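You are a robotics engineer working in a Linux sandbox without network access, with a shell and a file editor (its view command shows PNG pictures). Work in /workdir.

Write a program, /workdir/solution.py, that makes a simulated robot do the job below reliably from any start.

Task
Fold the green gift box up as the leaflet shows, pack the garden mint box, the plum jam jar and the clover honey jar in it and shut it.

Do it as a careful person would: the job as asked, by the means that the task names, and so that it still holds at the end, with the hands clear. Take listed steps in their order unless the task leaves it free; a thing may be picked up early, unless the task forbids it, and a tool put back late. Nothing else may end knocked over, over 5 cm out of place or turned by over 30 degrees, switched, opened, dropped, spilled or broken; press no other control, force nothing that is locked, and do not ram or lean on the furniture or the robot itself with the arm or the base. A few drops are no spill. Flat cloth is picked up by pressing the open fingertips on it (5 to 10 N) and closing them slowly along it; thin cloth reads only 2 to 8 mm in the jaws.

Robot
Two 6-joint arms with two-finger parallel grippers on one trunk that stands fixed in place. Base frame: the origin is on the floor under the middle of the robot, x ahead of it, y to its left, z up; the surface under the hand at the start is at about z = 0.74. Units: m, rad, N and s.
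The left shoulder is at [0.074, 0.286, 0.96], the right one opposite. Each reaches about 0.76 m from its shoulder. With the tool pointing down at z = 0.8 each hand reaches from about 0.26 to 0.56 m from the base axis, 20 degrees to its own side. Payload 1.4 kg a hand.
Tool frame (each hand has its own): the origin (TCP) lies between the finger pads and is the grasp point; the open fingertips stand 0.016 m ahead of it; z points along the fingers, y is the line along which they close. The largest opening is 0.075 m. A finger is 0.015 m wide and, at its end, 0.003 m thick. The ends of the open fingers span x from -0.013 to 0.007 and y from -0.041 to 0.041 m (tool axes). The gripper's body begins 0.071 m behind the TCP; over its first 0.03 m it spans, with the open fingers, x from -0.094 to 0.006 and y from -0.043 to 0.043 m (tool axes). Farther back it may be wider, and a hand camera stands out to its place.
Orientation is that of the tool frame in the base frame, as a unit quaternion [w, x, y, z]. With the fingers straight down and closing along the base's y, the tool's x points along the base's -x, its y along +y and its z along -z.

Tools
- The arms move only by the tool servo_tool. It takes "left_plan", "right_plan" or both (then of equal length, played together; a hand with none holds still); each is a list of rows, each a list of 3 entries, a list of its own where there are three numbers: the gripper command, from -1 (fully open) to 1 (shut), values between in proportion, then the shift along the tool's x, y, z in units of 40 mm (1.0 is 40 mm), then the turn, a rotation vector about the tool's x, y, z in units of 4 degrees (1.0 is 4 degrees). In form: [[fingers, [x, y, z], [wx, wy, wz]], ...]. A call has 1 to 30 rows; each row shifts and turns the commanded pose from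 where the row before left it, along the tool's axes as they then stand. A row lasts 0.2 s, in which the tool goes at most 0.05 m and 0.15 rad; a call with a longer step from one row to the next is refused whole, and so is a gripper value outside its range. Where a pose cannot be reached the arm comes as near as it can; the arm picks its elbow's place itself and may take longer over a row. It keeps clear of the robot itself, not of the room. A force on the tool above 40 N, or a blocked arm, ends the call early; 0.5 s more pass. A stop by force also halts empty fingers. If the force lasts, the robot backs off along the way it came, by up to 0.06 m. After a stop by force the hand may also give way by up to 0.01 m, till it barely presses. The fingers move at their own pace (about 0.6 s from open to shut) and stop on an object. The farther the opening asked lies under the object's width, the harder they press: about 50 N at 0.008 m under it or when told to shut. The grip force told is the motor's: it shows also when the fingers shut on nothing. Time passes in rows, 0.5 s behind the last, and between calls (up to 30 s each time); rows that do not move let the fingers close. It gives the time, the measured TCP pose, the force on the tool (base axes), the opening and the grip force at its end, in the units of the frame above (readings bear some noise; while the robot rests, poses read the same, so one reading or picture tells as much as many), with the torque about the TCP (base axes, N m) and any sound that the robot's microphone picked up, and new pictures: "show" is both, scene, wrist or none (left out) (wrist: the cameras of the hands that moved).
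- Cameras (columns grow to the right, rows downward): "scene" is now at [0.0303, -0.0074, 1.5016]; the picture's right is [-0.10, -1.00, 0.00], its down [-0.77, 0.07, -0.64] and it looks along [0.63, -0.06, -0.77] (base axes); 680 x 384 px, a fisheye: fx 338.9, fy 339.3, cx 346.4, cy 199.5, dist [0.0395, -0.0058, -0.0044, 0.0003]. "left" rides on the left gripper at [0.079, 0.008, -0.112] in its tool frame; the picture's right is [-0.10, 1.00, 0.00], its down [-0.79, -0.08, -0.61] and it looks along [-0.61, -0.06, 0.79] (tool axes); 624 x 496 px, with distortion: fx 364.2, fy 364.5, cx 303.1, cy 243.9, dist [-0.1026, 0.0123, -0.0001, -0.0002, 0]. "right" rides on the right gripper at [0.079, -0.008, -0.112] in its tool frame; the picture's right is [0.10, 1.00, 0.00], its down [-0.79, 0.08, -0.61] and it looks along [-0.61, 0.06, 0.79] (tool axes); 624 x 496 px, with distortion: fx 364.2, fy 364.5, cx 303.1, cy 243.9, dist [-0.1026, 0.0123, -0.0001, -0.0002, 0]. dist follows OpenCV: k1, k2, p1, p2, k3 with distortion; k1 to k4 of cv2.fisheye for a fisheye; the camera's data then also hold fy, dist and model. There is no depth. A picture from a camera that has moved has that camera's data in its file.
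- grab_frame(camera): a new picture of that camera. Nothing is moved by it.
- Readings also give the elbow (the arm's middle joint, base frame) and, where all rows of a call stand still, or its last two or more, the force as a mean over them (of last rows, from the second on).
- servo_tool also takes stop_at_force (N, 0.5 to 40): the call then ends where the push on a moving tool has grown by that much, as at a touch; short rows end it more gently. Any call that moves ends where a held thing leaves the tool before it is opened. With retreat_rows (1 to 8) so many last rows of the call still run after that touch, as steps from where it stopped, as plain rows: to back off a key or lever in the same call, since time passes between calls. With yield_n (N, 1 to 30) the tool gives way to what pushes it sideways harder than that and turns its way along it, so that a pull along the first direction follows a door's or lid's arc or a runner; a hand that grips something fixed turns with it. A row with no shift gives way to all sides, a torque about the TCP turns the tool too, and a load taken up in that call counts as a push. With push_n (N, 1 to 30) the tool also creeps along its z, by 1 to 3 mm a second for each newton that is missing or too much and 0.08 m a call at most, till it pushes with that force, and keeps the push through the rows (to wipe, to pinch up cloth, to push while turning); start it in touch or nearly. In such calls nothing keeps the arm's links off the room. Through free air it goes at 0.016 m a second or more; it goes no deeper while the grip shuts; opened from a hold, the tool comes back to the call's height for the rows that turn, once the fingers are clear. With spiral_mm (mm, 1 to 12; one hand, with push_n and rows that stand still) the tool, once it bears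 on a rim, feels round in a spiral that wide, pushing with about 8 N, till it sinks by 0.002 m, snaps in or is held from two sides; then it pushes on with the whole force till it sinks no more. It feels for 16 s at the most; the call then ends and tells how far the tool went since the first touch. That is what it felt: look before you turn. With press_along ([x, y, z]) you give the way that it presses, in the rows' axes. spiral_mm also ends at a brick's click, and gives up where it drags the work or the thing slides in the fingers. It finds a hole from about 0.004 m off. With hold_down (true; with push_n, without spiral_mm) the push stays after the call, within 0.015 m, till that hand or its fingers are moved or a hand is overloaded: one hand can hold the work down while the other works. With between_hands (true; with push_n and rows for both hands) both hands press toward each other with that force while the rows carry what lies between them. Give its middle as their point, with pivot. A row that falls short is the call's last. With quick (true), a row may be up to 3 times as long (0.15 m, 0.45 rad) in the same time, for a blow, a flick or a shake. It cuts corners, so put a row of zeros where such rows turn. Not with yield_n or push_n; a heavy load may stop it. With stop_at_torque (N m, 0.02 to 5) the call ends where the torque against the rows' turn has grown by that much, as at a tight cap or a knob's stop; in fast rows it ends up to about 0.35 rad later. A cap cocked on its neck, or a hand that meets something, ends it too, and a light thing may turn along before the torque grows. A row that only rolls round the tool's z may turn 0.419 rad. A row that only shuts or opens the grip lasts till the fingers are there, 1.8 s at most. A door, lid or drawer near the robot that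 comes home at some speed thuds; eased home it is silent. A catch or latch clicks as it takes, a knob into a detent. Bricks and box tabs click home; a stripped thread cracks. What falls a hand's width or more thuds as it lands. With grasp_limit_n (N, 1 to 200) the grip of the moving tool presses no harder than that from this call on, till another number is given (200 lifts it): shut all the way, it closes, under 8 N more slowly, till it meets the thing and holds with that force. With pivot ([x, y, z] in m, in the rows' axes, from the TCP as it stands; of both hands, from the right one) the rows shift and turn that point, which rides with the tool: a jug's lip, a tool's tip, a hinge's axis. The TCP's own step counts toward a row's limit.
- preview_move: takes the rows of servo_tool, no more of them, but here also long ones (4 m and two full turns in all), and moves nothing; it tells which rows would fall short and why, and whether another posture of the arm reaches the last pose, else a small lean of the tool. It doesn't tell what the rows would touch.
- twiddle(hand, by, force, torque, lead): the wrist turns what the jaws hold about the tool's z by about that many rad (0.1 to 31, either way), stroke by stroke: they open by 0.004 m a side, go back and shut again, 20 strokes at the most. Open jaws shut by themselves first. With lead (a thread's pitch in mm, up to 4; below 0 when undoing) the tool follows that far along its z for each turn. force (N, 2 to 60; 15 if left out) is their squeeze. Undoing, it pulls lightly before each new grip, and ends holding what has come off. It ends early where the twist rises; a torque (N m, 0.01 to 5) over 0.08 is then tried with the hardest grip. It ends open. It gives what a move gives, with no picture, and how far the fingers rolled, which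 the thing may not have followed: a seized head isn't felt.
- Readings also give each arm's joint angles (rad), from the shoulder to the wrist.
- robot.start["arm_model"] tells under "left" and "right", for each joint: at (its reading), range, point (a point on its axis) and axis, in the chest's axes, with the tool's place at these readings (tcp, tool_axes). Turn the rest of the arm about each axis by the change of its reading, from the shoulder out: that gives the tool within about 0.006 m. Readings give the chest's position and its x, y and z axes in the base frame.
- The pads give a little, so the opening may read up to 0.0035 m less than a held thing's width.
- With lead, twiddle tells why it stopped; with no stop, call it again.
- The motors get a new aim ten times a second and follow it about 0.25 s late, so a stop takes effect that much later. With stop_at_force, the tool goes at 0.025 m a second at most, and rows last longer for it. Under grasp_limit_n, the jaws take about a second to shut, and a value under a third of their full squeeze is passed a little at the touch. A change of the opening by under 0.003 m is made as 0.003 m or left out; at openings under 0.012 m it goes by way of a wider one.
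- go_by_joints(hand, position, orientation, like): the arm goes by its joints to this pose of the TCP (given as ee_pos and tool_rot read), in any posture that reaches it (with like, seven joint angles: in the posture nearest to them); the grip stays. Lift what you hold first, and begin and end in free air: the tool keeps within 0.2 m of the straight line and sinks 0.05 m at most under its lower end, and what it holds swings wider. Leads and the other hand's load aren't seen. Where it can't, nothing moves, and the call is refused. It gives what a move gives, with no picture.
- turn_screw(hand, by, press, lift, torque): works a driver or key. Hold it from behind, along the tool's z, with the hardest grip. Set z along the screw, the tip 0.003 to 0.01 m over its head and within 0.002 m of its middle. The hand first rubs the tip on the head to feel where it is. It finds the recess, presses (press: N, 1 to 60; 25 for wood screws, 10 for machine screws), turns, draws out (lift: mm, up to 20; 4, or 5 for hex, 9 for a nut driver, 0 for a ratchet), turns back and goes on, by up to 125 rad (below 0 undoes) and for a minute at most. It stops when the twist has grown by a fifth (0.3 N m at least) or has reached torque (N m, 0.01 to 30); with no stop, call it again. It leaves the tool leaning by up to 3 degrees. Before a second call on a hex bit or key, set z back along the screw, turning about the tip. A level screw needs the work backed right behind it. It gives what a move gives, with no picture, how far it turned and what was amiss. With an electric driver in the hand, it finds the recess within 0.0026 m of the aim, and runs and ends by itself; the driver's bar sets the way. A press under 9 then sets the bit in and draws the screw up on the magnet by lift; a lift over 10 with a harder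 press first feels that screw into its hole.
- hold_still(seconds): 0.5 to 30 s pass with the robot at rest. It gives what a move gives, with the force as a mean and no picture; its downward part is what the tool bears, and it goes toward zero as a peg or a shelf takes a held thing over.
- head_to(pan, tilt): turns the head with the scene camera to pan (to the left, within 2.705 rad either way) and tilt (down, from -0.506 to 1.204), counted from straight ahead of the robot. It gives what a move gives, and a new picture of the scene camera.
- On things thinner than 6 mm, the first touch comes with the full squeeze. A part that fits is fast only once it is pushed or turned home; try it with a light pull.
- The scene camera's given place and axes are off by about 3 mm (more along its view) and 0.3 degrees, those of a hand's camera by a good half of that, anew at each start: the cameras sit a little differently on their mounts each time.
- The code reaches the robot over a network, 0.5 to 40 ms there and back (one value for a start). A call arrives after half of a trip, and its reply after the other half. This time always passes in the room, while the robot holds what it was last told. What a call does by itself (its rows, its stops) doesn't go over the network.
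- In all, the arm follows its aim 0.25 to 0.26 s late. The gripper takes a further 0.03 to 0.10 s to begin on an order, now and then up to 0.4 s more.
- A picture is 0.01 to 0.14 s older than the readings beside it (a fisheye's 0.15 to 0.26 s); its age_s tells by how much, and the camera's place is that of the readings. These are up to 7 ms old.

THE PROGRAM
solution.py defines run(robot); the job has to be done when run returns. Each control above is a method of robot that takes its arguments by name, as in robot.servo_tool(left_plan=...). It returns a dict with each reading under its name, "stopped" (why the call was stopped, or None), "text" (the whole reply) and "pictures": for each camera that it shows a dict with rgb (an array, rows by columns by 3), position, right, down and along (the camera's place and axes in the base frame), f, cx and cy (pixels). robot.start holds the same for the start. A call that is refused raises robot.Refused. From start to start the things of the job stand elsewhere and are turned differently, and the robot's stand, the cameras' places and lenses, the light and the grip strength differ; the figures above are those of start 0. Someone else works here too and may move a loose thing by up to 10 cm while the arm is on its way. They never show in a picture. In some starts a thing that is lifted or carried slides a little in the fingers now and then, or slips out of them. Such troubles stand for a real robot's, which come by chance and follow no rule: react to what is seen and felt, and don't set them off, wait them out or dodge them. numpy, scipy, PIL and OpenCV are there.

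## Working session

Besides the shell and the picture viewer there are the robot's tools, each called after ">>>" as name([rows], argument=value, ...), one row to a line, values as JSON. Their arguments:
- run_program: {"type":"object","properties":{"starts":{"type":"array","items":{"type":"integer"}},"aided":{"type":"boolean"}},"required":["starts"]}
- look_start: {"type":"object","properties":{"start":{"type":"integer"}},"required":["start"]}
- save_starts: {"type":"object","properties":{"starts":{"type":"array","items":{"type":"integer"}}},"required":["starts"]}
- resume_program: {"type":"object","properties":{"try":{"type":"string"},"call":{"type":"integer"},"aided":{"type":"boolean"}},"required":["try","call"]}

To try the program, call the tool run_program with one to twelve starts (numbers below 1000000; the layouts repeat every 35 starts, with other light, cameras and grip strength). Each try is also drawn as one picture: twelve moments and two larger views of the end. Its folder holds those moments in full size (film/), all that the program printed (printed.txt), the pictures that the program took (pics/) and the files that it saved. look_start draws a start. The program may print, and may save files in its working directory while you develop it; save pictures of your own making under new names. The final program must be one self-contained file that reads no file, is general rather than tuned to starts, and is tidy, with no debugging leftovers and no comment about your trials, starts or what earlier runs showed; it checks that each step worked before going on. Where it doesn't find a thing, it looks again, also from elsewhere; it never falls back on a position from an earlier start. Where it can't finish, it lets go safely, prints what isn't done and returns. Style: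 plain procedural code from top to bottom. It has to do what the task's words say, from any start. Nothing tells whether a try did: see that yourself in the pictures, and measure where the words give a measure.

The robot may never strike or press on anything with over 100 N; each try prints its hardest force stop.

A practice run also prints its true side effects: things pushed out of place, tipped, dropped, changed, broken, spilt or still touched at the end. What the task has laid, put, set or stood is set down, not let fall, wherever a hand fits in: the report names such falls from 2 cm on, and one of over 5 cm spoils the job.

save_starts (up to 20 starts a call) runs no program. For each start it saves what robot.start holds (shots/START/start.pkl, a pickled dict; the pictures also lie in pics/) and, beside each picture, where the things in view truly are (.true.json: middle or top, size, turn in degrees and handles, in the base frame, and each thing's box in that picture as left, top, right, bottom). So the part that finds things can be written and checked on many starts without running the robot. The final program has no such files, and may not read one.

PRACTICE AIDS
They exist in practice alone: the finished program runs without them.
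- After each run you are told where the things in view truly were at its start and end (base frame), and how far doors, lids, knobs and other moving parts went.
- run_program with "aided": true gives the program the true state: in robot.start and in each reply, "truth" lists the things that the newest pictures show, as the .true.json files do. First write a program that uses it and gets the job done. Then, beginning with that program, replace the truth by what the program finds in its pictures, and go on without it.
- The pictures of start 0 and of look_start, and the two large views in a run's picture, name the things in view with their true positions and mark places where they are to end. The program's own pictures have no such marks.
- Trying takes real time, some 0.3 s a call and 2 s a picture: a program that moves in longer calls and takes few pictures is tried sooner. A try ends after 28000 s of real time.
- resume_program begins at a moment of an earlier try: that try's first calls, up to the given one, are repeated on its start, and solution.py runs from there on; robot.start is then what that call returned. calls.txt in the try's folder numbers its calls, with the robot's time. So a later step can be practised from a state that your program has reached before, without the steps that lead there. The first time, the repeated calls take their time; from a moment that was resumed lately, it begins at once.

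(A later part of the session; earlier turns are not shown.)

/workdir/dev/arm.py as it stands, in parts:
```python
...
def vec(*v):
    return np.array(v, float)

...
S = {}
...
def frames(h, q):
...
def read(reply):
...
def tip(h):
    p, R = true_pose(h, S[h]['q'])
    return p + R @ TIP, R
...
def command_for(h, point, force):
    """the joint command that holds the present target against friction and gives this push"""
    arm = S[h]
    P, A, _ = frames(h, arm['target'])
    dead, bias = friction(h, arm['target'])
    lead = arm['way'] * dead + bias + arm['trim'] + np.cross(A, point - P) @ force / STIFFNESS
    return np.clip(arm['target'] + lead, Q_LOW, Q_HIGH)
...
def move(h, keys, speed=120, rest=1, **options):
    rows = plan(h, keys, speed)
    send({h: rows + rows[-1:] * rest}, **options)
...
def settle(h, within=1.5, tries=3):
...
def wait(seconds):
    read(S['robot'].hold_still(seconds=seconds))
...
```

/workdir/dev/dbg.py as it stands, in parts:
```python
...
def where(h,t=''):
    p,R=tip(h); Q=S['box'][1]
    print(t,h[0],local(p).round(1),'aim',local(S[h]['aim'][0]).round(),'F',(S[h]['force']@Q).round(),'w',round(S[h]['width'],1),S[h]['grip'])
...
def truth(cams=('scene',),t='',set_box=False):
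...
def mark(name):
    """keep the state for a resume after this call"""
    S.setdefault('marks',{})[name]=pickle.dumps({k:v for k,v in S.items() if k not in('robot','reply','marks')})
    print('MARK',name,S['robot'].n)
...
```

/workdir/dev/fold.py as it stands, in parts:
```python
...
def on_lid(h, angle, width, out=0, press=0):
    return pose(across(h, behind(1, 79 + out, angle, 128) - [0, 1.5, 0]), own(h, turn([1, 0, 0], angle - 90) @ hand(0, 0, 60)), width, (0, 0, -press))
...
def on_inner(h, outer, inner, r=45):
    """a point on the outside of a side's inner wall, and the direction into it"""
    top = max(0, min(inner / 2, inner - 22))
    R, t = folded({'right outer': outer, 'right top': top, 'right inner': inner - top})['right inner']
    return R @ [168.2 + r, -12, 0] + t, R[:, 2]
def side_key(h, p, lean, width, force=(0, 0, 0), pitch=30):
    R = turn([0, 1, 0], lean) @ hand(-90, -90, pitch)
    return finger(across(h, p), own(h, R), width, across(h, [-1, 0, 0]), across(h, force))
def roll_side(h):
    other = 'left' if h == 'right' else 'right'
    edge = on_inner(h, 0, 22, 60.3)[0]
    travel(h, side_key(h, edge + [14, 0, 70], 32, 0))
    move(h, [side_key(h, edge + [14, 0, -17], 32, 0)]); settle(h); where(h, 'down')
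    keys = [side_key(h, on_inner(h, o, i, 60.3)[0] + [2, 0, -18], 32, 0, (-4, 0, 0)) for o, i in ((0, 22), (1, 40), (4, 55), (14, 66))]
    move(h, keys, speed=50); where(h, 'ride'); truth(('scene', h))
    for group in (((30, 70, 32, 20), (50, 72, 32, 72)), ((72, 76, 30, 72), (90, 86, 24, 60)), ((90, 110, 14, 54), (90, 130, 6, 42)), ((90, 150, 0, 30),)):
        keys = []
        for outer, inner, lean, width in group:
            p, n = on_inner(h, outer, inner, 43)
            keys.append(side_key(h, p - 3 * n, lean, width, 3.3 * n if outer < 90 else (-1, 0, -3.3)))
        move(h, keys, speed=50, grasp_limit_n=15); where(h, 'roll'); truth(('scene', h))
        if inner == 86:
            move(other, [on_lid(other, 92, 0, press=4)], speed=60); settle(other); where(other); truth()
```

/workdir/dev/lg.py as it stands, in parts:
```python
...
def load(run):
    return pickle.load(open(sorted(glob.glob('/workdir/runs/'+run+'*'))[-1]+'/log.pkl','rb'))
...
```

>>> resume_program(try="033_start5", call=169, aided=true)

```text
start 5: the program ran to its end; ended at 287 s after 32 calls; force stops 0; side effects: gift box lid is still touched; gift box right dust is still touched; gift box left side is still touched; gift box left inner is still touched; gift box left front ear is still touched; picture: runs/036_start5/film.png
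truly, at the start (base frame, m): green gift box middle [0.359, 0.138, 0.741], turned -82.0 degrees; garden mint box middle [0.359, -0.195, 0.758], turned 62.0 degrees; green gift box inside top [0.363, 0.138, 0.743], turned -82.0 degrees; plum jam jar middle [0.505, -0.274, 0.764], turned 62.0 degrees; clover honey jar middle [0.432, -0.234, 0.764], turned 62.0 degrees; green gift box front wall middle [0.27, 0.125, 0.741], turned to 0.0 degrees (shut 90.0, open 0.0); green gift box right front ear middle [0.288, 0.005, 0.741], turned to -0.0 degrees (shut 90.0, open 0.0); green gift box right outer wall middle [0.378, 0.009, 0.741], turned to -0.0 degrees (shut 90.0, open 0.0); green gift box right wall top middle [0.383, -0.026, 0.741], turned to 0.0 degrees (shut 90.0, open 0.0); green gift box back wall middle [0.449, 0.151, 0.741], turned to -0.0 degrees (shut 90.0, open 0.0); preserves tray middle [0.43, -0.233, 0.745], turned 62.0 degrees; green gift box right back ear middle [0.465, 0.03, 0.741], turned to 0.0 degrees (shut 90.0, open 0.0); green gift box right inner wall middle [0.388, -0.06, 0.741], turned to 0.0 degrees (shut 90.0, open 0.0); green gift box left front ear middle [0.253, 0.245, 0.741], turned to -0.0 degrees (shut 90.0, open 0.0); green gift box left outer wall middle [0.34, 0.266, 0.741], turned to -0.0 degrees (shut 90.0, open 0.0); green gift box left back ear middle [0.43, 0.27, 0.741], turned to 0.0 degrees (shut 90.0, open 0.0)
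truly, at the end (base frame, m): green gift box middle [0.377, 0.163, 0.742], turned -90.0 degrees; garden mint box middle [0.359, -0.195, 0.758], turned 62.0 degrees; green gift box inside top [0.381, 0.163, 0.744], turned -90.0 degrees; plum jam jar middle [0.505, -0.274, 0.764], turned 62.0 degrees; clover honey jar middle [0.432, -0.234, 0.764], turned 62.0 degrees; green gift box left outer wall middle [0.376, 0.261, 0.773], turned to 90.4 degrees (shut 90.0, open 0.0); green gift box left inner wall middle [0.376, 0.253, 0.778], turned to 121.3 degrees (shut 90.0, open 0.0); green gift box right lid wing middle [0.437, 0.054, 0.865], turned to -6.1 degrees (shut 90.0, open 0.0); green gift box left front ear middle [0.339, 0.258, 0.775], turned to 89.9 degrees (shut 90.0, open 0.0); green gift box left wall top middle [0.376, 0.258, 0.807], turned to 54.5 degrees (shut 90.0, open 0.0); green gift box lid middle [0.434, 0.164, 0.863], turned to 2.8 degrees (shut 90.0, open 0.0); green gift box front wall middle [0.313, 0.163, 0.773], turned to 81.5 degrees (shut 90.0, open 0.0); green gift box right back ear middle [0.437, 0.042, 0.774], turned to -0.8 degrees (shut 90.0, open 0.0); green gift box tuck flap middle [0.431, 0.165, 0.948], turned to 0.1 degrees (shut 90.0, open 0.0); green gift box back wall middle [0.436, 0.163, 0.774], turned to 89.1 degrees (shut 90.0, open 0.0); green gift box left lid wing middle [0.428, 0.273, 0.863], turned to 15.8 degrees (shut 90.0, open 0.0)
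truly, parts that move: green gift box front wall turns from 90 (shut) to 0 (open) degrees: 0 at the start, 0 to 81.5 on the way, 81.5 at the end; green gift box right front ear turns from 90 (shut) to 0 (open) degrees: -0 at the start, -0 to 84.3 on the way, 84.3 at the end; green gift box right outer wall turns from 90 (shut) to 0 (open) degrees: -0 at the start, -0 to 0.1 on the way, 0.1 at the end; green gift box right wall top turns from 90 (shut) to 0 (open) degrees: 0 at the start, 0 to 0 on the way, 0 at the end; green gift box back wall turns from 90 (shut) to 0 (open) degrees: -0 at the start, -0 to 89.1 on the way, 89.1 at the end; green gift box right back ear turns from 90 (shut) to 0 (open) degrees: 0 at the start, -0.8 to 0 on the way, -0.8 at the end; green gift box right inner wall turns from 90 (shut) to 0 (open) degrees: 0 at the start, 0 to 0 on the way, 0 at the end; green gift box left front ear turns from 90 (shut) to 0 (open) degrees: -0 at the start, -0 to 105.9 on the way, 89.9 at the end
Traceback (most recent call last):
  File "solution.py", line 462, in run
    try: main(robot)
         ~~~~^^^^^^^
  File "solution.py", line 472, in main
    move(h,[side_key(h,(88,15,14),0,14,(0,0,-f),pitch=48)],speed=30,rest=2); where(h,'press'); truth(('scene',))
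    ~~~~^^^^^^^^^^^^^^^^^^^^^^^^^^^^^^^^^^^^^^^^^^^^^^^^^^^^^^^^^^^^^^^^^^^
  File "solution.py", line 191, in move
    send({h: rows + rows[-1:] * rest}, **options)
    ~~~~^^^^^^^^^^^^^^^^^^^^^^^^^^^^^^^^^^^^^^^^^
  File "solution.py", line 139, in send
    raise RuntimeError(str(reply['stopped']) + ' '.join(l for l in reply['text'].split('\n') if 'reach' in l))
RuntimeError: Noneleft hand out of reach, approached as far as the arm can: row 1 (row 1: the arm would meet the robot's body; short by 0.007 m and 0.017 rad)
```

```bash
cd /workdir/dev && ./pr 036 | cut -c1-170 | tail -n +9
```

```text
 r [81.9 55.4 128.1] aim [79. 55. 129.] F [3. 0. -0.] w 2.4 27.8
 T #17 ([0.372, 0.158, 0.742], -88.0, 0) F=80 lbe=90 lfe=90 lid=4 liw=67 llw=16 low=90 lwt=18 rbe=-1 rlw=-3
roll l [-75.1 -8. 43.6] aim [-77. -6. 45.] F [-2. -3. 3.] w 39.8 0.2
 T #20 ([0.37, 0.159, 0.742], -88.0, 0) B=88 F=80 lbe=90 lfe=90 lid=3 liw=112 llw=15 low=90 lwt=18 rbe=-1 rlw=-3
roll l [-80.5 -7.6 34.5] aim [-81. -6. 35.] F [-2. -2. 4.] w 29.4 3.6
 T #23 ([0.37, 0.159, 0.742], -88.0, 0) B=88 F=80 lbe=90 lfe=90 lid=3 liw=130 llw=15 low=90 lwt=18 rbe=-1 rlw=-3
 r [81. 53.2 128.] aim [79. 55. 129.] F [1. 1. -2.] w 2.6 28.4
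MARK q 23
LEFT THE TOOL stopped in row 10 (left hand):
in l [-91.7 11. 23.1] aim [-95. 20. 27.] F [0. -2. 4.] w 13.2 2.2
 T #27 ([0.379, 0.162, 0.742], -90.0, 0) F=81 lbe=90 lfe=90 lid=3 liw=122 llw=16 low=90 lwt=52 rbe=-1 rlw=-6
press l [-94. 12.6 12.2] aim [-95. 20. 19.] F [-0. -1. 7.] w 13.2 2.9
 T #29 ([0.379, 0.162, 0.742], -90.0, 0) F=81 lbe=90 lfe=90 lid=3 liw=122 llw=16 low=90 lwt=54 rbe=-1 rlw=-6
press l [-93.8 8.7 9.3] aim [-95. 20. 19.] F [0. 1. 11.] w 13.2 2.5
 T #31 ([0.377, 0.163, 0.742], -90.0, 0) B=89 F=81 lbe=90 lfe=90 lid=3 liw=121 low=90 lwt=54 rbe=-1 rlw=-6
Traceback (most recent call last):
 File "solution.py", line 462, in run
 try: main(robot)
 ~~~~^^^^^^^
 File "solution.py", line 472, in main
 move(h,[side_key(h,(88,15,14),0,14,(0,0,-f),pitch=48)],speed=30,rest=2); where(h,'press'); truth(('scene',))
 ~~~~^^^^^^^^^^^^^^^^^^^^^^^^^^^^^^^^^^^^^^^^^^^^^^^^^^^^^^^^^^^^^^^^^^^
 File "solution.py", line 191, in move
 send({h: rows + rows[-1:] * rest}, **options)
 ~~~~^^^^^^^^^^^^^^^^^^^^^^^^^^^^^^^^^^^^^^^^^
 File "solution.py", line 139, in send
 raise RuntimeError(str(reply['stopped']) + ' '.join(l for l in reply['text'].split('\n') if 'reach' in l))
RuntimeError: Noneleft hand out of reach, approached as far as the arm can: row 1 (row 1: the arm would meet the robot's body; short by 0.007 m and 0.017 rad)
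```

```bash
cd /workdir/dev && python3 - <<'EOF'
s=open('arm.py').read()
s=s.replace("""    P, A, _ = frames(h, arm['target'])
    dead""","""    P, A, R = frames(h, arm['target'])
    point = point + R @ arm.get('contact', np.zeros(3))
    dead""")
open('arm.py','w').write(s)
EOF
cat > e22.py <<'EOF'
def main(robot):
    h='left'
    p,R,w,F=S['right']['aim']; move('right',[(p+[0.05,0,0],R,w,F)],speed=50); settle('right'); truth(set_box=True)
    roll_side(h)
    where('right'); truth(set_box=True); mark('q')
    move(h,[side_key(h,(86,8,28),0,18,pitch=42),side_key(h,(88,25,24),0,14,pitch=50)],speed=30); settle(h); where(h,'in'); truth(('scene',h))
    S[h]['contact']=vec(.007,0,-.085)
    for f in (5,12,20,28,35):
        move(h,[side_key(h,(88,25,17),0,14,(0,0,-f),pitch=50)],speed=30,rest=2); where(h,'press'); print(np.degrees(np.arccos(-tip(h)[1][2,2]))); truth(('scene',))
    truth((h,))
    move(h,[side_key(h,(88,25,17),0,0,(0,0,-30),pitch=50)],rest=4,grasp_limit_n=12); where(h,'squeeze'); truth(('scene',))
    mark('r')
    move(h,[side_key(h,(86,25,25),0,18,pitch=48)],rest=4,grasp_limit_n=200); where(h,'up'); truth(('scene',))
    move(h,[side_key(h,(80,25,25),0,30,pitch=48)],rest=4); where(h,'open'); truth(('scene',h))
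EOF
./mk e22.py 033 e
```

```text
sim time 35
main:475 l.plate/left front ear 7
main:477 l.plate/left front ear 7
UNREACHABLE right [ 75. 152. 125.] [ 0.48  1.38  0.24  1.   -1.05 -0.76]
resume 033_start5 169
```

>>> resume_program(try="033_start5", call=169, aided=true)

```text
start 5: the program ran to its end; ended at 305 s after 56 calls; force stops 0; side effects: gift box lid is still touched; gift box right dust is still touched; gift box left inner is still touched; picture: runs/037_start5/film.png
truly, at the start (base frame, m): green gift box middle [0.359, 0.138, 0.741], turned -82.0 degrees; garden mint box middle [0.359, -0.195, 0.758], turned 62.0 degrees; green gift box inside top [0.363, 0.138, 0.743], turned -82.0 degrees; plum jam jar middle [0.505, -0.274, 0.764], turned 62.0 degrees; clover honey jar middle [0.432, -0.234, 0.764], turned 62.0 degrees; green gift box front wall middle [0.27, 0.125, 0.741], turned to 0.0 degrees (shut 90.0, open 0.0); green gift box right front ear middle [0.288, 0.005, 0.741], turned to -0.0 degrees (shut 90.0, open 0.0); green gift box right outer wall middle [0.378, 0.009, 0.741], turned to -0.0 degrees (shut 90.0, open 0.0); green gift box right wall top middle [0.383, -0.026, 0.741], turned to 0.0 degrees (shut 90.0, open 0.0); green gift box back wall middle [0.449, 0.151, 0.741], turned to -0.0 degrees (shut 90.0, open 0.0); preserves tray middle [0.43, -0.233, 0.745], turned 62.0 degrees; green gift box right back ear middle [0.465, 0.03, 0.741], turned to 0.0 degrees (shut 90.0, open 0.0); green gift box right inner wall middle [0.388, -0.06, 0.741], turned to 0.0 degrees (shut 90.0, open 0.0); green gift box left front ear middle [0.253, 0.245, 0.741], turned to -0.0 degrees (shut 90.0, open 0.0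); green gift box left outer wall middle [0.34, 0.266, 0.741], turned to -0.0 degrees (shut 90.0, open 0.0); green gift box left back ear middle [0.43, 0.27, 0.741], turned to 0.0 degrees (shut 90.0, open 0.0)
truly, at the end (base frame, m): green gift box middle [0.426, 0.168, 0.744], turned -89.0 degrees; garden mint box middle [0.359, -0.195, 0.758], turned 62.0 degrees; green gift box inside top [0.43, 0.168, 0.745], turned -89.0 degrees; plum jam jar middle [0.505, -0.274, 0.764], turned 62.0 degrees; clover honey jar middle [0.432, -0.234, 0.764], turned 62.0 degrees; green gift box left inner wall middle [0.424, 0.25, 0.783], turned to 110.9 degrees (shut 90.0, open 0.0); green gift box left outer wall middle [0.424, 0.266, 0.776], turned to 89.4 degrees (shut 90.0, open 0.0); green gift box right lid wing middle [0.485, 0.057, 0.865], turned to -4.8 degrees (shut 90.0, open 0.0); green gift box left wall top middle [0.423, 0.263, 0.81], turned to 47.5 degrees (shut 90.0, open 0.0); green gift box left front ear middle [0.387, 0.262, 0.777], turned to 89.4 degrees (shut 90.0, open 0.0); green gift box lid middle [0.481, 0.168, 0.865], turned to 4.0 degrees (shut 90.0, open 0.0); green gift box left lid wing middle [0.473, 0.277, 0.866], turned to 14.1 degrees (shut 90.0, open 0.0); green gift box back wall middle [0.485, 0.168, 0.777], turned to 88.9 degrees (shut 90.0, open 0.0); green gift box right back ear middle [0.488, 0.047, 0.774], turned to -0.8 degrees (shut 90.0, open 0.0); green gift box front wall middle [0.362, 0.166, 0.773], turned to 81.9 degrees (shut 90.0, open 0.0); green gift box tuck flap middle [0.475, 0.167, 0.95], turned to 0.1 degrees (shut 90.0, open 0.0)
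truly, parts that move: green gift box front wall turns from 90 (shut) to 0 (open) degrees: 0 at the start, 0 to 81.9 on the way, 81.9 at the end; green gift box right front ear turns from 90 (shut) to 0 (open) degrees: -0 at the start, -0 to 84.3 on the way, 84.3 at the end; green gift box right outer wall turns from 90 (shut) to 0 (open) degrees: -0 at the start, -0 to 0.7 on the way, 0.7 at the end; green gift box right wall top turns from 90 (shut) to 0 (open) degrees: 0 at the start, 0 to 0 on the way, 0 at the end; green gift box back wall turns from 90 (shut) to 0 (open) degrees: -0 at the start, -0 to 89.1 on the way, 88.9 at the end; green gift box right back ear turns from 90 (shut) to 0 (open) degrees: 0 at the start, -0.8 to 0 on the way, -0.8 at the end; green gift box right inner wall turns from 90 (shut) to 0 (open) degrees: 0 at the start, 0 to 0 on the way, 0 at the end; green gift box left front ear turns from 90 (shut) to 0 (open) degrees: -0 at the start, -0 to 104.9 on the way, 89.4 at the end
```

```bash
cd /workdir/dev && ./pr 037 | cut -c1-170 | tail -n +12
```

```text
 T #24 ([0.415, 0.163, 0.741], -88.0, 0) F=80 lbe=90 lfe=90 lid=4 liw=70 llw=18 low=90 lwt=20 rbe=-1 rlw=-3
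roll l [-75.7 -9. 42.6] aim [-77. -6. 45.] F [-1. -0. 2.] w 39.8 0.7
 T #27 ([0.416, 0.163, 0.741], -88.0, 0) B=88 F=80 lbe=90 lfe=90 lid=4 liw=111 llw=16 low=90 lwt=20 rbe=-1 rlw=-3
roll l [-79.7 -8. 34.1] aim [-81. -6. 35.] F [-2. -2. 4.] w 29.2 2.5
 T #30 ([0.416, 0.163, 0.741], -88.0, 0) B=88 F=80 lbe=90 lfe=90 lid=4 liw=129 llw=16 low=90 lwt=20 rbe=-1 rlw=-3
 r [80.9 55. 126.6] aim [79. 55. 129.] F [0. 2. 2.] w 2.4 27.5
 T #31 ([0.416, 0.163, 0.741], -88.0, 0) B=88 F=80 lbe=90 lfe=90 lid=4 liw=129 llw=16 low=90 lwt=20 rbe=-1 rlw=-3
MARK q 31
LEFT THE TOOL stopped in row 11 (left hand):
in l [-96.5 25.2 25.5] aim [-95. 29. 29.] F [-0. -2. -2.] w 13.2 2.4
 T #38 ([0.438, 0.165, 0.742], -92.0, 0) F=81 lbe=90 lfe=90 lid=5 liw=121 llw=14 low=90 lwt=53 rbe=-1 rlw=-7
press l [-95.6 27.2 20.] aim [-95. 29. 22.] F [-0. -2. 5.] w 13.2 2.2
49.055583303151046
 T #40 ([0.438, 0.165, 0.742], -92.0, 0) F=81 lbe=90 lfe=90 lid=5 liw=121 llw=14 low=90 lwt=54 rbe=-1 rlw=-7
press l [-95.3 22.9 16.6] aim [-95. 29. 22.] F [1. 1. 4.] w 13.0 1.7
48.49161238069661
 T #42 ([0.436, 0.165, 0.742], -91.0, 1) F=81 lbe=90 lfe=90 lid=5 liw=121 llw=14 low=90 lwt=55 rbe=-1 rlw=-6
press l [-95.7 19.6 11.7] aim [-95. 29. 22.] F [-0. 1. 11.] w 13.2 2.1
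47.66991481799619
 T #44 ([0.434, 0.165, 0.742], -90.0, 1) F=82 lbe=90 lfe=90 lid=5 liw=121 llw=14 low=90 lwt=55 rbe=-1 rlw=-6
press l [-96. 18.3 10.9] aim [-95. 29. 22.] F [-1. -0. 19.] w 13.2 1.8
47.83462236552741
 T #46 ([0.433, 0.165, 0.742], -90.0, 1) F=82 lbe=90 lfe=90 lid=5 liw=121 llw=14 low=90 lwt=55 rbe=-1 rlw=-6
press l [-96.6 13.8 6.6] aim [-95. 29. 22.] F [-1. -2. 26.] w 13.2 2.5
47.212869174736504
 T #48 ([0.433, 0.165, 0.742], -90.0, 1) F=82 lbe=90 lfe=90 lid=5 liw=121 llw=14 low=90 lwt=55 rbe=-1 rlw=-6
 T #49 ([0.433, 0.165, 0.742], -90.0, 1) F=82 lbe=90 lfe=90 lid=5 liw=121 llw=14 low=90 lwt=55 rbe=-1 rlw=-6
squeeze l [-97.3 17.9 10.2] aim [-88. 29. 22.] F [-6. -3. 25.] w 11.6 9.2
 T #51 ([0.434, 0.165, 0.743], -90.0, 1) F=82 lbe=90 lfe=90 lid=5 liw=121 llw=15 low=90 lwt=58 rbe=-1 rlw=-6
MARK r 51
up l [-96.2 16.3 17.4] aim [-95. 30. 30.] F [0. -2. -3.] w 17.8 0.7
 T #53 ([0.428, 0.168, 0.744], -89.0, 1) B=89 F=82 lbe=90 lfe=90 lid=4 liw=118 llw=14 low=90 lwt=53 rbe=-1 rlw=-5
open l [-93.6 30. 29.8] aim [-95. 30. 30.] F [1. -1. -2.] w 29.8 0.3
 T #56 ([0.426, 0.168, 0.744], -89.0, 1) B=89 F=82 lbe=90 lfe=89 lid=4 liw=111 llw=14 low=89 lwt=48 rbe=-1 rlw=-5
```

```bash
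cd /workdir/dev && ls ../runs/037_start5/pics | grep left.png | tr '\n' ' '; ls ../runs/037_start5/film; python3 - <<'EOF'
import cv2,glob,numpy as np
fs=sorted(glob.glob('/workdir/runs/037_start5/pics/*left.png'))[-3:-1]
ims=[cv2.imread(f)[::-1,::-1] for f in fs]
cv2.imwrite('t.jpg',(255*(np.hstack(ims)/255.)**.6).astype(np.uint8))
EOF
```

```text
221_left.png 224_left.png 227_left.png 235_left.png 238_left.png 246_left.png 257_left.png 264_left.png 00_260s.png
01_265s.png
02_274s.png
03_278s.png
04_285s.png
05_286s.png
06_293s.png
07_295s.png
08_298s.png
09_301s.png
10_304s.png
11_305s.png
```

View /workdir/dev/t.jpg

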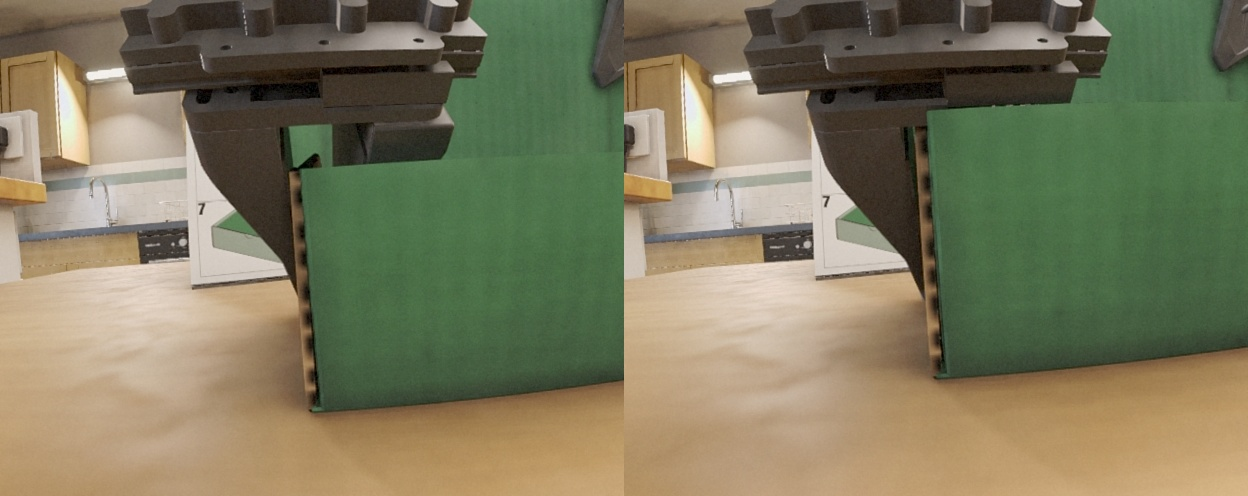

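```bash
cd /workdir/dev && python3 - <<'EOF'
s=open('fold.py').read()
s=s.replace("[168.2 + r, -12, 0]","[168.2 + r, 20, 0]")
a=s.index("    for group in (((30, 70")
s=s[:a]+'''    for group in (((30, 70, 32, 20, 38), (50, 72, 32, 72, 46)), ((72, 76, 30, 72, 48), (90, 86, 24, 60, 48)), ((90, 110, 14, 54, 48), (90, 130, 6, 42, 49), (90, 150, 0, 30, 50))):
        keys = []
        for outer, inner, lean, width, pitch in group:
            p, n = on_inner(h, outer, inner, 43)
            keys.append(side_key(h, p - 3 * n, lean, width, 3.3 * n if outer < 90 else (-1, 0, -3.3), pitch))
        move(h, keys, speed=50, grasp_limit_n=15); where(h, 'roll'); truth(('scene', h))
        if inner == 86:
            move(other, [on_lid(other, 92, 0, press=4)], speed=60); settle(other); where(other); truth()
'''
open('fold.py','w').write(s)
EOF
cat > e22.py <<'EOF'
def main(robot):
    h='left'
    p,R,w,F=S['right']['aim']; move('right',[(p+[0.04,0,0],R,w,F)],speed=50); settle('right'); truth(set_box=True)
    roll_side(h)
    where('right'); truth(set_box=True); mark('q')
    move(h,[side_key(h,(88,20,24),0,14,pitch=50)],speed=30); where(h,'in'); truth(('scene',h))
    S[h]['contact']=vec(.007,0,-.085)
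    for f in (5,12,20,28,35):
        move(h,[side_key(h,(88,20,13),0,14,(0,0,-f),pitch=50)],speed=30,rest=2); where(h,'press'); print(np.degrees(np.arccos(-tip(h)[1][2,2]))); truth(('scene',))
    truth((h,))
    move(h,[side_key(h,(95,20,13),0,0,(0,0,-30),pitch=50)],rest=4,grasp_limit_n=12); where(h,'squeeze'); truth(('scene',))
    mark('r')
    move(h,[side_key(h,(86,20,25),0,18,pitch=48)],rest=4,grasp_limit_n=200); where(h,'up'); truth(('scene',))
    move(h,[side_key(h,(80,20,25),0,30,pitch=48)],rest=4); where(h,'open'); truth(('scene',h))
EOF
./mk e22.py 033 e
```

```text
sim time 30
main:475 l.plate/left front ear 3
main:477 l.plate/left front ear 3
main:479 l.plate/left front ear 6
resume 033_start5 169
```

>>> resume_program(try="033_start5", call=169, aided=true)

```text
start 5: the program ran to its end; ended at 300 s after 49 calls; force stops 0; side effects: gift box lid is still touched; gift box right dust is still touched; gift box left inner is still touched; picture: runs/038_start5/film.png
truly, at the start (base frame, m): green gift box middle [0.359, 0.138, 0.741], turned -82.0 degrees; garden mint box middle [0.359, -0.195, 0.758], turned 62.0 degrees; green gift box inside top [0.363, 0.138, 0.743], turned -82.0 degrees; plum jam jar middle [0.505, -0.274, 0.764], turned 62.0 degrees; clover honey jar middle [0.432, -0.234, 0.764], turned 62.0 degrees; green gift box front wall middle [0.27, 0.125, 0.741], turned to 0.0 degrees (shut 90.0, open 0.0); green gift box right front ear middle [0.288, 0.005, 0.741], turned to -0.0 degrees (shut 90.0, open 0.0); green gift box right outer wall middle [0.378, 0.009, 0.741], turned to -0.0 degrees (shut 90.0, open 0.0); green gift box right wall top middle [0.383, -0.026, 0.741], turned to 0.0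 degrees (shut 90.0, open 0.0); green gift box back wall middle [0.449, 0.151, 0.741], turned to -0.0 degrees (shut 90.0, open 0.0); preserves tray middle [0.43, -0.233, 0.745], turned 62.0 degrees; green gift box right back ear middle [0.465, 0.03, 0.741], turned to 0.0 degrees (shut 90.0, open 0.0); green gift box right inner wall middle [0.388, -0.06, 0.741], turned to 0.0 degrees (shut 90.0, open 0.0); green gift box left front ear middle [0.253, 0.245, 0.741], turned to -0.0 degrees (shut 90.0, open 0.0); green gift box left outer wall middle [0.34, 0.266, 0.741], turned to -0.0 degrees (shut 90.0, open 0.0); green gift box left back ear middle [0.43, 0.27, 0.741], turned to 0.0 degrees (shut 90.0, open 0.0)
truly, at the end (base frame, m): green gift box middle [0.415, 0.164, 0.742], turned -88.0 degrees; garden mint box middle [0.359, -0.195, 0.758], turned 62.0 degrees; green gift box inside top [0.419, 0.164, 0.744], turned -88.0 degrees; plum jam jar middle [0.505, -0.274, 0.764], turned 62.0 degrees; clover honey jar middle [0.432, -0.234, 0.764], turned 62.0 degrees; green gift box left outer wall middle [0.411, 0.262, 0.774], turned to 89.4 degrees (shut 90.0, open 0.0); green gift box left inner wall middle [0.412, 0.247, 0.779], turned to 98.6 degrees (shut 90.0, open 0.0); green gift box right lid wing middle [0.479, 0.055, 0.863], turned to -3.9 degrees (shut 90.0, open 0.0); green gift box left wall top middle [0.411, 0.259, 0.807], turned to 64.8 degrees (shut 90.0, open 0.0); green gift box left front ear middle [0.374, 0.257, 0.776], turned to 89.4 degrees (shut 90.0, open 0.0); green gift box lid middle [0.473, 0.165, 0.863], turned to 1.1 degrees (shut 90.0, open 0.0); green gift box left lid wing middle [0.462, 0.274, 0.864], turned to 16.4 degrees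 (shut 90.0, open 0.0); green gift box back wall middle [0.474, 0.166, 0.774], turned to 89.5 degrees (shut 90.0, open 0.0); green gift box right back ear middle [0.479, 0.045, 0.772], turned to -0.8 degrees (shut 90.0, open 0.0); green gift box tuck flap middle [0.472, 0.165, 0.948], turned to 0.1 degrees (shut 90.0, open 0.0); green gift box front wall middle [0.352, 0.161, 0.773], turned to 82.7 degrees (shut 90.0, open 0.0)
truly, parts that move: green gift box front wall turns from 90 (shut) to 0 (open) degrees: 0 at the start, 0 to 82.7 on the way, 82.7 at the end; green gift box right front ear turns from 90 (shut) to 0 (open) degrees: -0 at the start, -0 to 84.3 on the way, 84.3 at the end; green gift box right outer wall turns from 90 (shut) to 0 (open) degrees: -0 at the start, -0 to 0.4 on the way, 0.4 at the end; green gift box right wall top turns from 90 (shut) to 0 (open) degrees: 0 at the start, 0 to 0 on the way, 0 at the end; green gift box back wall turns from 90 (shut) to 0 (open) degrees: -0 at the start, -0 to 89.6 on the way, 89.5 at the end; green gift box right back ear turns from 90 (shut) to 0 (open) degrees: 0 at the start, -0.8 to 0 on the way, -0.8 at the end; green gift box right inner wall turns from 90 (shut) to 0 (open) degrees: 0 at the start, 0 to 0 on the way, 0 at the end; green gift box left front ear turns from 90 (shut) to 0 (open) degrees: -0 at the start, -0 to 91.2 on the way, 89.4 at the end
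```

```bash
cd /workdir/dev && ./pr 038 | cut -c1-170 | tail -n +3
```

```text
down l [-240.8 27.4 8.3] aim [-241. 26. 9.] F [-1. 0. 1.] w 0.0 41.8
ride l [-169.8 26.1 68.1] aim [-180. 26. 66.] F [-3. 2. -1.] w 0.0 41.5
 T #12 ([0.43, 0.165, 0.744], -86.0, 2) B=76 lbe=77 lfe=81 liw=46 llw=21 low=20 lwt=11 rbe=-1 rfe=84 rlw=-2
roll l [-144.7 18.3 76.5] aim [-154. 25. 81.] F [-2. 1. -2.] w 71.4 0.0
 T #15 ([0.431, 0.164, 0.744], -86.0, 2) B=76 lbe=82 lfe=84 lid=1 liw=36 llw=21 low=67 lwt=7 rbe=-1 rfe=84 rlw=-2
roll l [-75.7 23.7 69.7] aim [-81. 25. 70.] F [-1. 0. 3.] w 59.6 0.5
 T #18 ([0.432, 0.164, 0.744], -87.0, 1) B=77 F=80 lbe=91 lfe=91 lid=1 liw=69 llw=21 low=90 lwt=15 rbe=-1 rfe=84 rlw=-2
 r [84. 54.9 126.4] aim [79. 55. 129.] F [0. -1. -1.] w 2.4 27.5
 T #23 ([0.417, 0.166, 0.741], -88.0, 0) B=88 lbe=90 lfe=90 lid=4 liw=71 llw=16 low=90 lwt=12 rbe=-1 rlw=-3
roll l [-79. 22.3 35.1] aim [-81. 24. 37.] F [-2. 0. 6.] w 30.4 7.4
 T #26 ([0.417, 0.165, 0.742], -88.0, 0) B=88 F=81 lbe=90 lfe=90 lid=4 liw=132 llw=16 low=90 lwt=15 rbe=-1 rlw=-3
 r [84.8 55.3 126.7] aim [79. 55. 129.] F [-0. -1. -1.] w 2.4 28.2
 T #27 ([0.417, 0.165, 0.742], -88.0, 0) B=88 F=81 lbe=90 lfe=90 lid=4 liw=132 llw=16 low=90 lwt=15 rbe=-1 rlw=-3
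MARK q 27
in l [-89.7 26.3 33.7] aim [-95. 24. 29.] F [1. -1. 5.] w 24.2 7.5
 T #30 ([0.419, 0.166, 0.742], -89.0, 0) B=88 F=81 lbe=90 lfe=90 lid=4 liw=128 llw=16 low=90 lwt=26 rbe=-1 rlw=-4
press l [-92.5 33. 27.] aim [-95. 24. 18.] F [-1. -4. 10.] w 14.8 8.3
52.60111461308207
 T #32 ([0.424, 0.164, 0.742], -90.0, 0) B=89 lbe=90 lfe=90 lid=4 liw=125 llw=16 low=90 lwt=46 rbe=-1 rlw=-5
LEFT THE TOOL stopped in row 2 (left hand): 
press l [-92.5 31.6 24.8] aim [-95. 24. 18.] F [1. 1. 6.] w 13.6 2.2
52.191853788125144
 T #35 ([0.423, 0.164, 0.742], -90.0, 0) B=89 lbe=90 lfe=90 lid=3 liw=122 llw=16 low=90 lwt=52 rbe=-1 rlw=-5
press l [-91.5 30.8 23.6] aim [-95. 24. 18.] F [-0. -1. 18.] w 13.6 2.0
52.145347287501245
 T #37 ([0.423, 0.164, 0.742], -90.0, 0) B=89 lbe=90 lfe=90 lid=3 liw=120 llw=16 low=90 lwt=54 rbe=-1 rlw=-5
press l [-93. 27.3 20.8] aim [-95. 24. 18.] F [-0. -2. 23.] w 13.2 1.0
51.805313561539236
 T #39 ([0.423, 0.164, 0.742], -90.0, 0) B=89 lbe=90 lfe=90 lid=3 liw=115 llw=16 low=90 lwt=59 rbe=-1 rlw=-5
press l [-93.2 24.6 16.5] aim [-95. 24. 18.] F [1. -1. 26.] w 13.2 0.1
51.38956610549967
 T #41 ([0.423, 0.164, 0.742], -90.0, 0) B=89 lbe=90 lfe=90 lid=3 liw=110 llw=16 low=90 lwt=64 rbe=-1 rlw=-5
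 T #42 ([0.423, 0.164, 0.742], -90.0, 0) B=89 lbe=90 lfe=90 lid=3 liw=110 llw=16 low=90 lwt=64 rbe=-1 rlw=-5
squeeze l [-93.2 27.7 20.8] aim [-95. 24. 18.] F [-1. -2. 22.] w 9.0 18.6
 T #44 ([0.423, 0.164, 0.742], -90.0, 0) B=90 lbe=90 lfe=90 lid=2 liw=113 llw=16 low=90 lwt=67 rbe=-1 rlw=-5
MARK r 44
up l [-92.8 21.9 27.7] aim [-95. 25. 30.] F [1. -0. -2.] w 17.6 0.1
 T #46 ([0.415, 0.163, 0.742], -88.0, 0) B=90 F=83 lbe=90 lfe=90 lid=1 liw=106 low=90 lwt=65 rbe=-1 rlw=-4
open l [-93. 22.8 28.4] aim [-95. 25. 30.] F [1. -0. -2.] w 29.6 0.7
 T #49 ([0.415, 0.164, 0.742], -88.0, 0) B=90 lbe=90 lfe=89 lid=1 liw=99 llw=16 low=89 lwt=65 rbe=-1 rlw=-4
```

```bash
cd /workdir/dev && cat > e23.py <<'EOF'
def main(robot):
    h='left'
    truth(set_box=True)
    S[h]['contact']=vec(.007,0,-.083)
    move(h,[side_key(h,(88,24,22),0,13,(0,0,-5),pitch=50)],rest=4,grasp_limit_n=200); where(h,'ease'); truth(('scene',))
    for f in (15,25,33,40,46,52,58):
        move(h,[side_key(h,(88,24,19),0,13,(0,4,-f),pitch=50)],speed=30,rest=2); where(h,'press'); truth(('scene',))
        if S[h]['force'][2]>34: break
    wait(10); where(h); truth(('scene',h))
    p,R,w,F=S[h]['aim']
    move(h,[(p,R,0,F)],rest=6,grasp_limit_n=10); where(h,'squeeze'); truth(('scene',))
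    move(h,[(p,R,0,F)],rest=6,grasp_limit_n=40); where(h,'squeeze'); truth(('scene',))
    mark('r')
    move(h,[side_key(h,(86,20,25),0,18,pitch=48)],rest=4,grasp_limit_n=200); where(h,'up'); truth(('scene',))
    move(h,[side_key(h,(75,20,25),0,40,pitch=48)],rest=4); where(h,'open'); truth(('scene',h))
EOF
./mk e23.py 038 r
```

```text
sim time 21
main:471 l.plate/left front ear 5
main:473 l.plate/left front ear 9
main:477 l.plate/left front ear 9
main:478 l.plate/left front ear 9
main:480 l.plate/left front ear 10
resume 038_start5 213
```

>>> resume_program(try="038_start5", call=213, aided=true)

```text
start 5: the program ran to its end; ended at 324 s after 25 calls; force stops 0; side effects: gift box lid is still touched; gift box right dust is still touched; gift box left dust is still touched; picture: runs/039_start5/film.png
truly, at the start (base frame, m): green gift box middle [0.359, 0.138, 0.741], turned -82.0 degrees; garden mint box middle [0.359, -0.195, 0.758], turned 62.0 degrees; green gift box inside top [0.363, 0.138, 0.743], turned -82.0 degrees; plum jam jar middle [0.505, -0.274, 0.764], turned 62.0 degrees; clover honey jar middle [0.432, -0.234, 0.764], turned 62.0 degrees; green gift box front wall middle [0.27, 0.125, 0.741], turned to 0.0 degrees (shut 90.0, open 0.0); green gift box right front ear middle [0.288, 0.005, 0.741], turned to -0.0 degrees (shut 90.0, open 0.0); green gift box right outer wall middle [0.378, 0.009, 0.741], turned to -0.0 degrees (shut 90.0, open 0.0); green gift box right wall top middle [0.383, -0.026, 0.741], turned to 0.0 degrees (shut 90.0, open 0.0); green gift box back wall middle [0.449, 0.151, 0.741], turned to -0.0 degrees (shut 90.0, open 0.0); preserves tray middle [0.43, -0.233, 0.745], turned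 62.0 degrees; green gift box right back ear middle [0.465, 0.03, 0.741], turned to 0.0 degrees (shut 90.0, open 0.0); green gift box right inner wall middle [0.388, -0.06, 0.741], turned to 0.0 degrees (shut 90.0, open 0.0); green gift box left front ear middle [0.253, 0.245, 0.741], turned to -0.0 degrees (shut 90.0, open 0.0); green gift box left outer wall middle [0.34, 0.266, 0.741], turned to -0.0 degrees (shut 90.0, open 0.0); green gift box left back ear middle [0.43, 0.27, 0.741], turned to 0.0 degrees (shut 90.0, open 0.0)
truly, at the end (base frame, m): green gift box middle [0.422, 0.162, 0.742], turned -88.0 degrees; garden mint box middle [0.359, -0.195, 0.758], turned 62.0 degrees; green gift box inside top [0.426, 0.162, 0.744], turned -88.0 degrees; plum jam jar middle [0.505, -0.274, 0.764], turned 62.0 degrees; clover honey jar middle [0.432, -0.234, 0.764], turned 62.0 degrees; green gift box left inner wall middle [0.418, 0.254, 0.777], turned to 109.3 degrees (shut 90.0, open 0.0); green gift box left outer wall middle [0.418, 0.261, 0.774], turned to 89.9 degrees (shut 90.0, open 0.0); green gift box right lid wing middle [0.482, 0.054, 0.865], turned to -3.9 degrees (shut 90.0, open 0.0); green gift box left wall top middle [0.418, 0.257, 0.807], turned to 69.7 degrees (shut 90.0, open 0.0); green gift box left front ear middle [0.382, 0.256, 0.775], turned to 89.6 degrees (shut 90.0, open 0.0); green gift box lid middle [0.477, 0.164, 0.864], turned to -0.2 degrees (shut 90.0, open 0.0); green gift box left lid wing middle [0.468, 0.273, 0.864], turned to 14.9 degrees (shut 90.0, open 0.0); green gift box back wall middle [0.48, 0.164, 0.775], turned to 90.9 degrees (shut 90.0, open 0.0); green gift box right back ear middle [0.484, 0.043, 0.774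], turned to -0.7 degrees (shut 90.0, open 0.0); green gift box tuck flap middle [0.475, 0.164, 0.949], turned to 0.1 degrees (shut 90.0, open 0.0); green gift box front wall middle [0.359, 0.16, 0.773], turned to 83.1 degrees (shut 90.0, open 0.0)
truly, parts that move: green gift box front wall turns from 90 (shut) to 0 (open) degrees: 0 at the start, 0 to 83.1 on the way, 83.1 at the end; green gift box right front ear turns from 90 (shut) to 0 (open) degrees: -0 at the start, -0 to 84.3 on the way, 84.3 at the end; green gift box right outer wall turns from 90 (shut) to 0 (open) degrees: -0 at the start, -0 to 0.4 on the way, 0.4 at the end; green gift box right wall top turns from 90 (shut) to 0 (open) degrees: 0 at the start, 0 to 0 on the way, 0 at the end; green gift box back wall turns from 90 (shut) to 0 (open) degrees: -0 at the start, -0 to 91.2 on the way, 90.9 at the end; green gift box right back ear turns from 90 (shut) to 0 (open) degrees: 0 at the start, -0.8 to 0 on the way, -0.7 at the end; green gift box right inner wall turns from 90 (shut) to 0 (open) degrees: 0 at the start, 0 to 0 on the way, 0 at the end; green gift box left front ear turns from 90 (shut) to 0 (open) degrees: -0 at the start, -0 to 91.2 on the way, 89.6 at the end
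```

```bash
cd /workdir/dev && ./pr 039 | cut -c1-170; python3 - <<'EOF'
import pickle
L=pickle.load(open('/workdir/runs/039_start5/log.pkl','rb'))
for n,name,kw,d in L[-8:]:
    if 'truth' in d:
        for t in d['truth']:
            if 'left' in t['name'] and ('top' in t['name'] or 'inner' in t['name']): print(n,t)
        break
print(L[3][3]['text'][:900])
EOF
```

```text
== /workdir/runs/039_start5
 T #1 ([0.423, 0.164, 0.742], -90.0, 0) B=90 lbe=90 lfe=90 lid=2 liw=113 llw=16 low=90 lwt=67 rbe=-1 rlw=-5
ease l [-94.3 21.5 19.7] aim [-94. 28. 27.] F [1. -3. 3.] w 12.8 1.0
 T #3 ([0.424, 0.163, 0.742], -89.0, 0) B=90 lbe=90 lfe=90 lid=2 liw=109 llw=16 low=90 lwt=67 rbe=-1 rlw=-5
press l [-94.7 22.5 19.2] aim [-94. 28. 24.] F [-0. -7. 17.] w 12.8 0.8
 T #5 ([0.424, 0.163, 0.742], -90.0, 0) B=91 lbe=90 lfe=90 lid=1 liw=106 llw=16 low=90 lwt=70 rbe=-1 rlw=-5
press l [-93.9 22.5 19.4] aim [-94. 28. 24.] F [-1. -5. 21.] w 12.8 0.3
 T #7 ([0.425, 0.163, 0.742], -90.0, 0) B=91 lbe=90 lfe=90 lid=1 liw=106 llw=16 low=90 lwt=70 rbe=-1 rlw=-5
press l [-94.9 20.8 16.] aim [-94. 28. 24.] F [-1. -6. 27.] w 12.8 0.2
 T #9 ([0.425, 0.163, 0.742], -90.0, 0) B=91 lbe=90 lfe=90 lid=1 liw=106 llw=16 low=90 lwt=70 rbe=-1 rlw=-5
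press l [-95.4 17.5 13.3] aim [-94. 28. 24.] F [-1. -7. 31.] w 12.8 0.2
 T #11 ([0.425, 0.163, 0.742], -90.0, 0) B=91 lbe=90 lfe=90 lid=1 liw=106 llw=16 low=90 lwt=71 rbe=-1 rlw=-5
press l [-95.7 16.5 12.7] aim [-94. 28. 24.] F [-1. -8. 37.] w 12.8 0.2
 T #13 ([0.425, 0.163, 0.742], -90.0, 0) B=91 lbe=90 lfe=90 lid=1 liw=105 llw=16 low=90 lwt=71 rbe=-1 rlw=-5
 l [-95.4 18.7 13.1] aim [-94. 28. 24.] F [-0. -7. 35.] w 12.8 0.0
 T #16 ([0.427, 0.162, 0.742], -90.0, 0) B=91 lbe=90 lfe=90 lid=1 liw=105 llw=16 low=90 lwt=71 rbe=-1 rlw=-5
squeeze l [-95.3 18.9 13.2] aim [-94. 28. 24.] F [-0. -4. 35.] w 11.6 10.2
 T #18 ([0.427, 0.162, 0.742], -90.0, 0) B=91 lbe=90 lfe=90 lid=1 liw=107 llw=16 low=90 lwt=69 rbe=-1 rlw=-5
squeeze l [-95.4 19.3 13.6] aim [-94. 28. 24.] F [-1. -4. 35.] w 8.8 31.1
 T #20 ([0.427, 0.162, 0.742], -90.0, 0) B=91 lbe=90 lfe=90 lid=1 liw=109 llw=16 low=90 lwt=71 rbe=-1 rlw=-5
MARK r 20
up l [-93.8 18.2 26.] aim [-95. 25. 30.] F [0. -0. -2.] w 18.8 0.0
 T #22 ([0.422, 0.162, 0.742], -88.0, 1) B=91 lbe=90 lfe=90 liw=109 llw=16 low=90 lwt=70 rbe=-1 rlw=-4
open l [-95. 24.4 29.9] aim [-95. 25. 30.] F [0. -1. -1.] w 39.8 0.0
 T #25 ([0.422, 0.162, 0.742], -88.0, 1) B=91 lbe=90 lfe=90 liw=109 llw=15 low=90 lwt=70 rbe=-1 rlw=-4
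18 {'name': 'green gift box left inner wall', 'centre': [0.427, 0.252, 0.776], 'handles': [[0.427, 0.251, 0.753]], 'moves': 'turns', 'axis': [1.0, 0.0, 0.0], 'pivot': [0.427, 0.254, 0.807], 'now': 107.0, 'shut_open': [90.0, 0.0]}
18 {'name': 'green gift box left wall top', 'centre': [0.427, 0.257, 0.806], 'moves': 'turns', 'axis': [1.0, 0.0, 0.0], 'pivot': [0.427, 0.261, 0.805], 'now': 69.2, 'shut_open': [90.0, 0.0]}
taken
```

```bash
cd /workdir/dev && python3 - <<'EOF'
import pickle,re
for run in ('038','039'):
    L=pickle.load(open(f'/workdir/runs/{run}_start5/log.pkl','rb'))
    seen=set()
    for n,name,kw,d in L:
        for l in d.get('text','').split('\n'):
            k=re.sub(r'[-\d.]+','',l)[:60]
            if k not in seen: seen.add(k); print(run,n,l[:160])
    print(list(L[-3][3].keys()))
EOF
CROP=200,90,240 python3 sh.py 039 scene,left 2 1 237,238
```

```text
038 0 taken
038 1 time_s: 261.7
038 1 left_ee_pos: [0.4168, 0.3331, 0.8038]
038 1 left_tool_rot: [0.01, -0.183, 0.891, -0.416]
038 1 left_wrist_force: [-2.3, -1.5, 1.5]
038 1 left_torque: [-0.04, -0.04, 0.08]
038 1 left_width: 0.0
038 1 left_gripper_force: 41.6
038 1 left_joint angles: [-0.431, 0.871, 0.0, 1.583, 0.92, 0.737, -0.129]
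038 1 left_elbow: [0.262, 0.3928, 1.1299]
038 1 right_ee_pos: [0.5164, 0.0891, 0.8838]
038 1 right_tool_rot: [0.284, -0.591, 0.607, 0.448]
038 1 right_wrist_force: [-5.0, -1.4, -0.4]
038 1 right_torque: [0.02, -0.04, -0.01]
038 1 right_width: 0.0024
038 1 right_gripper_force: 27.6
038 1 right_joint angles: [0.49, 1.25, 0.0, 0.499, 0.871, 0.527, -0.75]
038 1 right_elbow: [0.2989, -0.1729, 1.043]
038 1 right joints allow a turn about the tool's z of: [0.0, -1.222]
038 1 chest position: [0.0001, -0.0, 0.9599]
038 1 chest axes: [[1.0, 0.0, 0.0], [0.0, 1.0, 0.0], [0.0, 0.0, 1.0]]
038 1 head pan, tilt: [0.298, 1.002]
038 6 left joints allow a turn about the tool's z of: [1.745, -2.443]
038 31 left_mean force: [-3.75, 0.72, 9.74]
038 31 right_mean force: [0.63, 0.08, -1.27]
038 33 stopped in row 2 (left hand): the held thing left the tool; the commanded pose is now the measured one
['stopped', 'text', 'time_s', 'left_ee_pos', 'left_tool_rot', 'left_wrist_force', 'left_mean force', 'left_torque', 'left_width', 'left_gripper_force', 'left_joint angles', 'left_elbow', 'right_ee_pos', 'right_tool_rot', 'right_wrist_force', 'right_mean force', 'right_torque', 'right_width', 'right_gripper_force', 'right_joint angles', 'right_elbow', "left joints allow a turn about the tool's z of", 'chest position', 'chest axes', 'head pan, tilt', 'truth', 'pictures']
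039 0 taken
039 2 time_s: 297.8
039 2 left_ee_pos: [0.4343, 0.2582, 0.7666]
039 2 left_tool_rot: [0.402, -0.015, 0.916, -0.002]
039 2 left_wrist_force: [-2.1, -0.1, 2.4]
039 2 left_mean force: [-2.57, -0.59, 2.94]
039 2 left_torque: [-0.02, 0.0, 0.02]
039 2 left_width: 0.0128
039 2 left_gripper_force: 1.0
039 2 left_joint angles: [0.148, 0.461, 0.0, 2.543, -0.682, 1.688, 0.131]
039 2 left_elbow: [0.196, 0.28, 1.196]
039 2 right_ee_pos: [0.4759, 0.0774, 0.8883]
039 2 right_tool_rot: [-0.376, 0.637, -0.57, -0.358]
039 2 right_wrist_force: [-0.6, 0.1, -0.6]
039 2 right_mean force: [-0.97, -0.33, -1.08]
039 2 right_torque: [0.04, -0.04, -0.17]
039 2 right_width: 0.0026
039 2 right_gripper_force: 28.1
039 2 right_joint angles: [0.541, 0.756, 0.0, 1.44, 0.192, 0.686, -0.77]
039 2 right_elbow: [0.232, -0.197, 1.1521]
039 2 left joints allow a turn about the tool's z of: [2.269, -1.92]
039 2 chest position: [0.0001, -0.0, 0.9599]
039 2 chest axes: [[1.0, 0.0, 0.0], [0.0, 1.0, 0.0], [0.0, 0.0, 1.0]]
039 2 head pan, tilt: [0.298, 1.002]
['stopped', 'text', 'time_s', 'left_ee_pos', 'left_tool_rot', 'left_wrist_force', 'left_mean force', 'left_torque', 'left_width', 'left_gripper_force', 'left_joint angles', 'left_elbow', 'right_ee_pos', 'right_tool_rot', 'right_wrist_force', 'right_mean force', 'right_torque', 'right_width', 'right_gripper_force', 'right_joint angles', 'right_elbow', "left joints allow a turn about the tool's z of", 'chest position', 'chest axes', 'head pan, tilt', 'truth', 'pictures']Traceback (most recent call last):
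  File "/workdir/dev/sh.py", line 20, in <module>
    cv2.imwrite('/workdir/dev/t.jpg',np.vstack([np.hstack(ims[i:i+n]) for i in range(0,len(ims),n)]))
                                     ~~~~~~~~~^^^^^^^^^^^^^^^^^^^^^^^^^^^^^^^^^^^^^^^^^^^^^^^^^^^^^^
    return _nx.concatenate(arrs, 0, dtype=dtype, casting=casting)
           ~~~~~~~~~~~~~~~^^^^^^^^^^^^^^^^^^^^^^^^^^^^^^^^^^^^^^^
ValueError: need at least one array to concatenate
```

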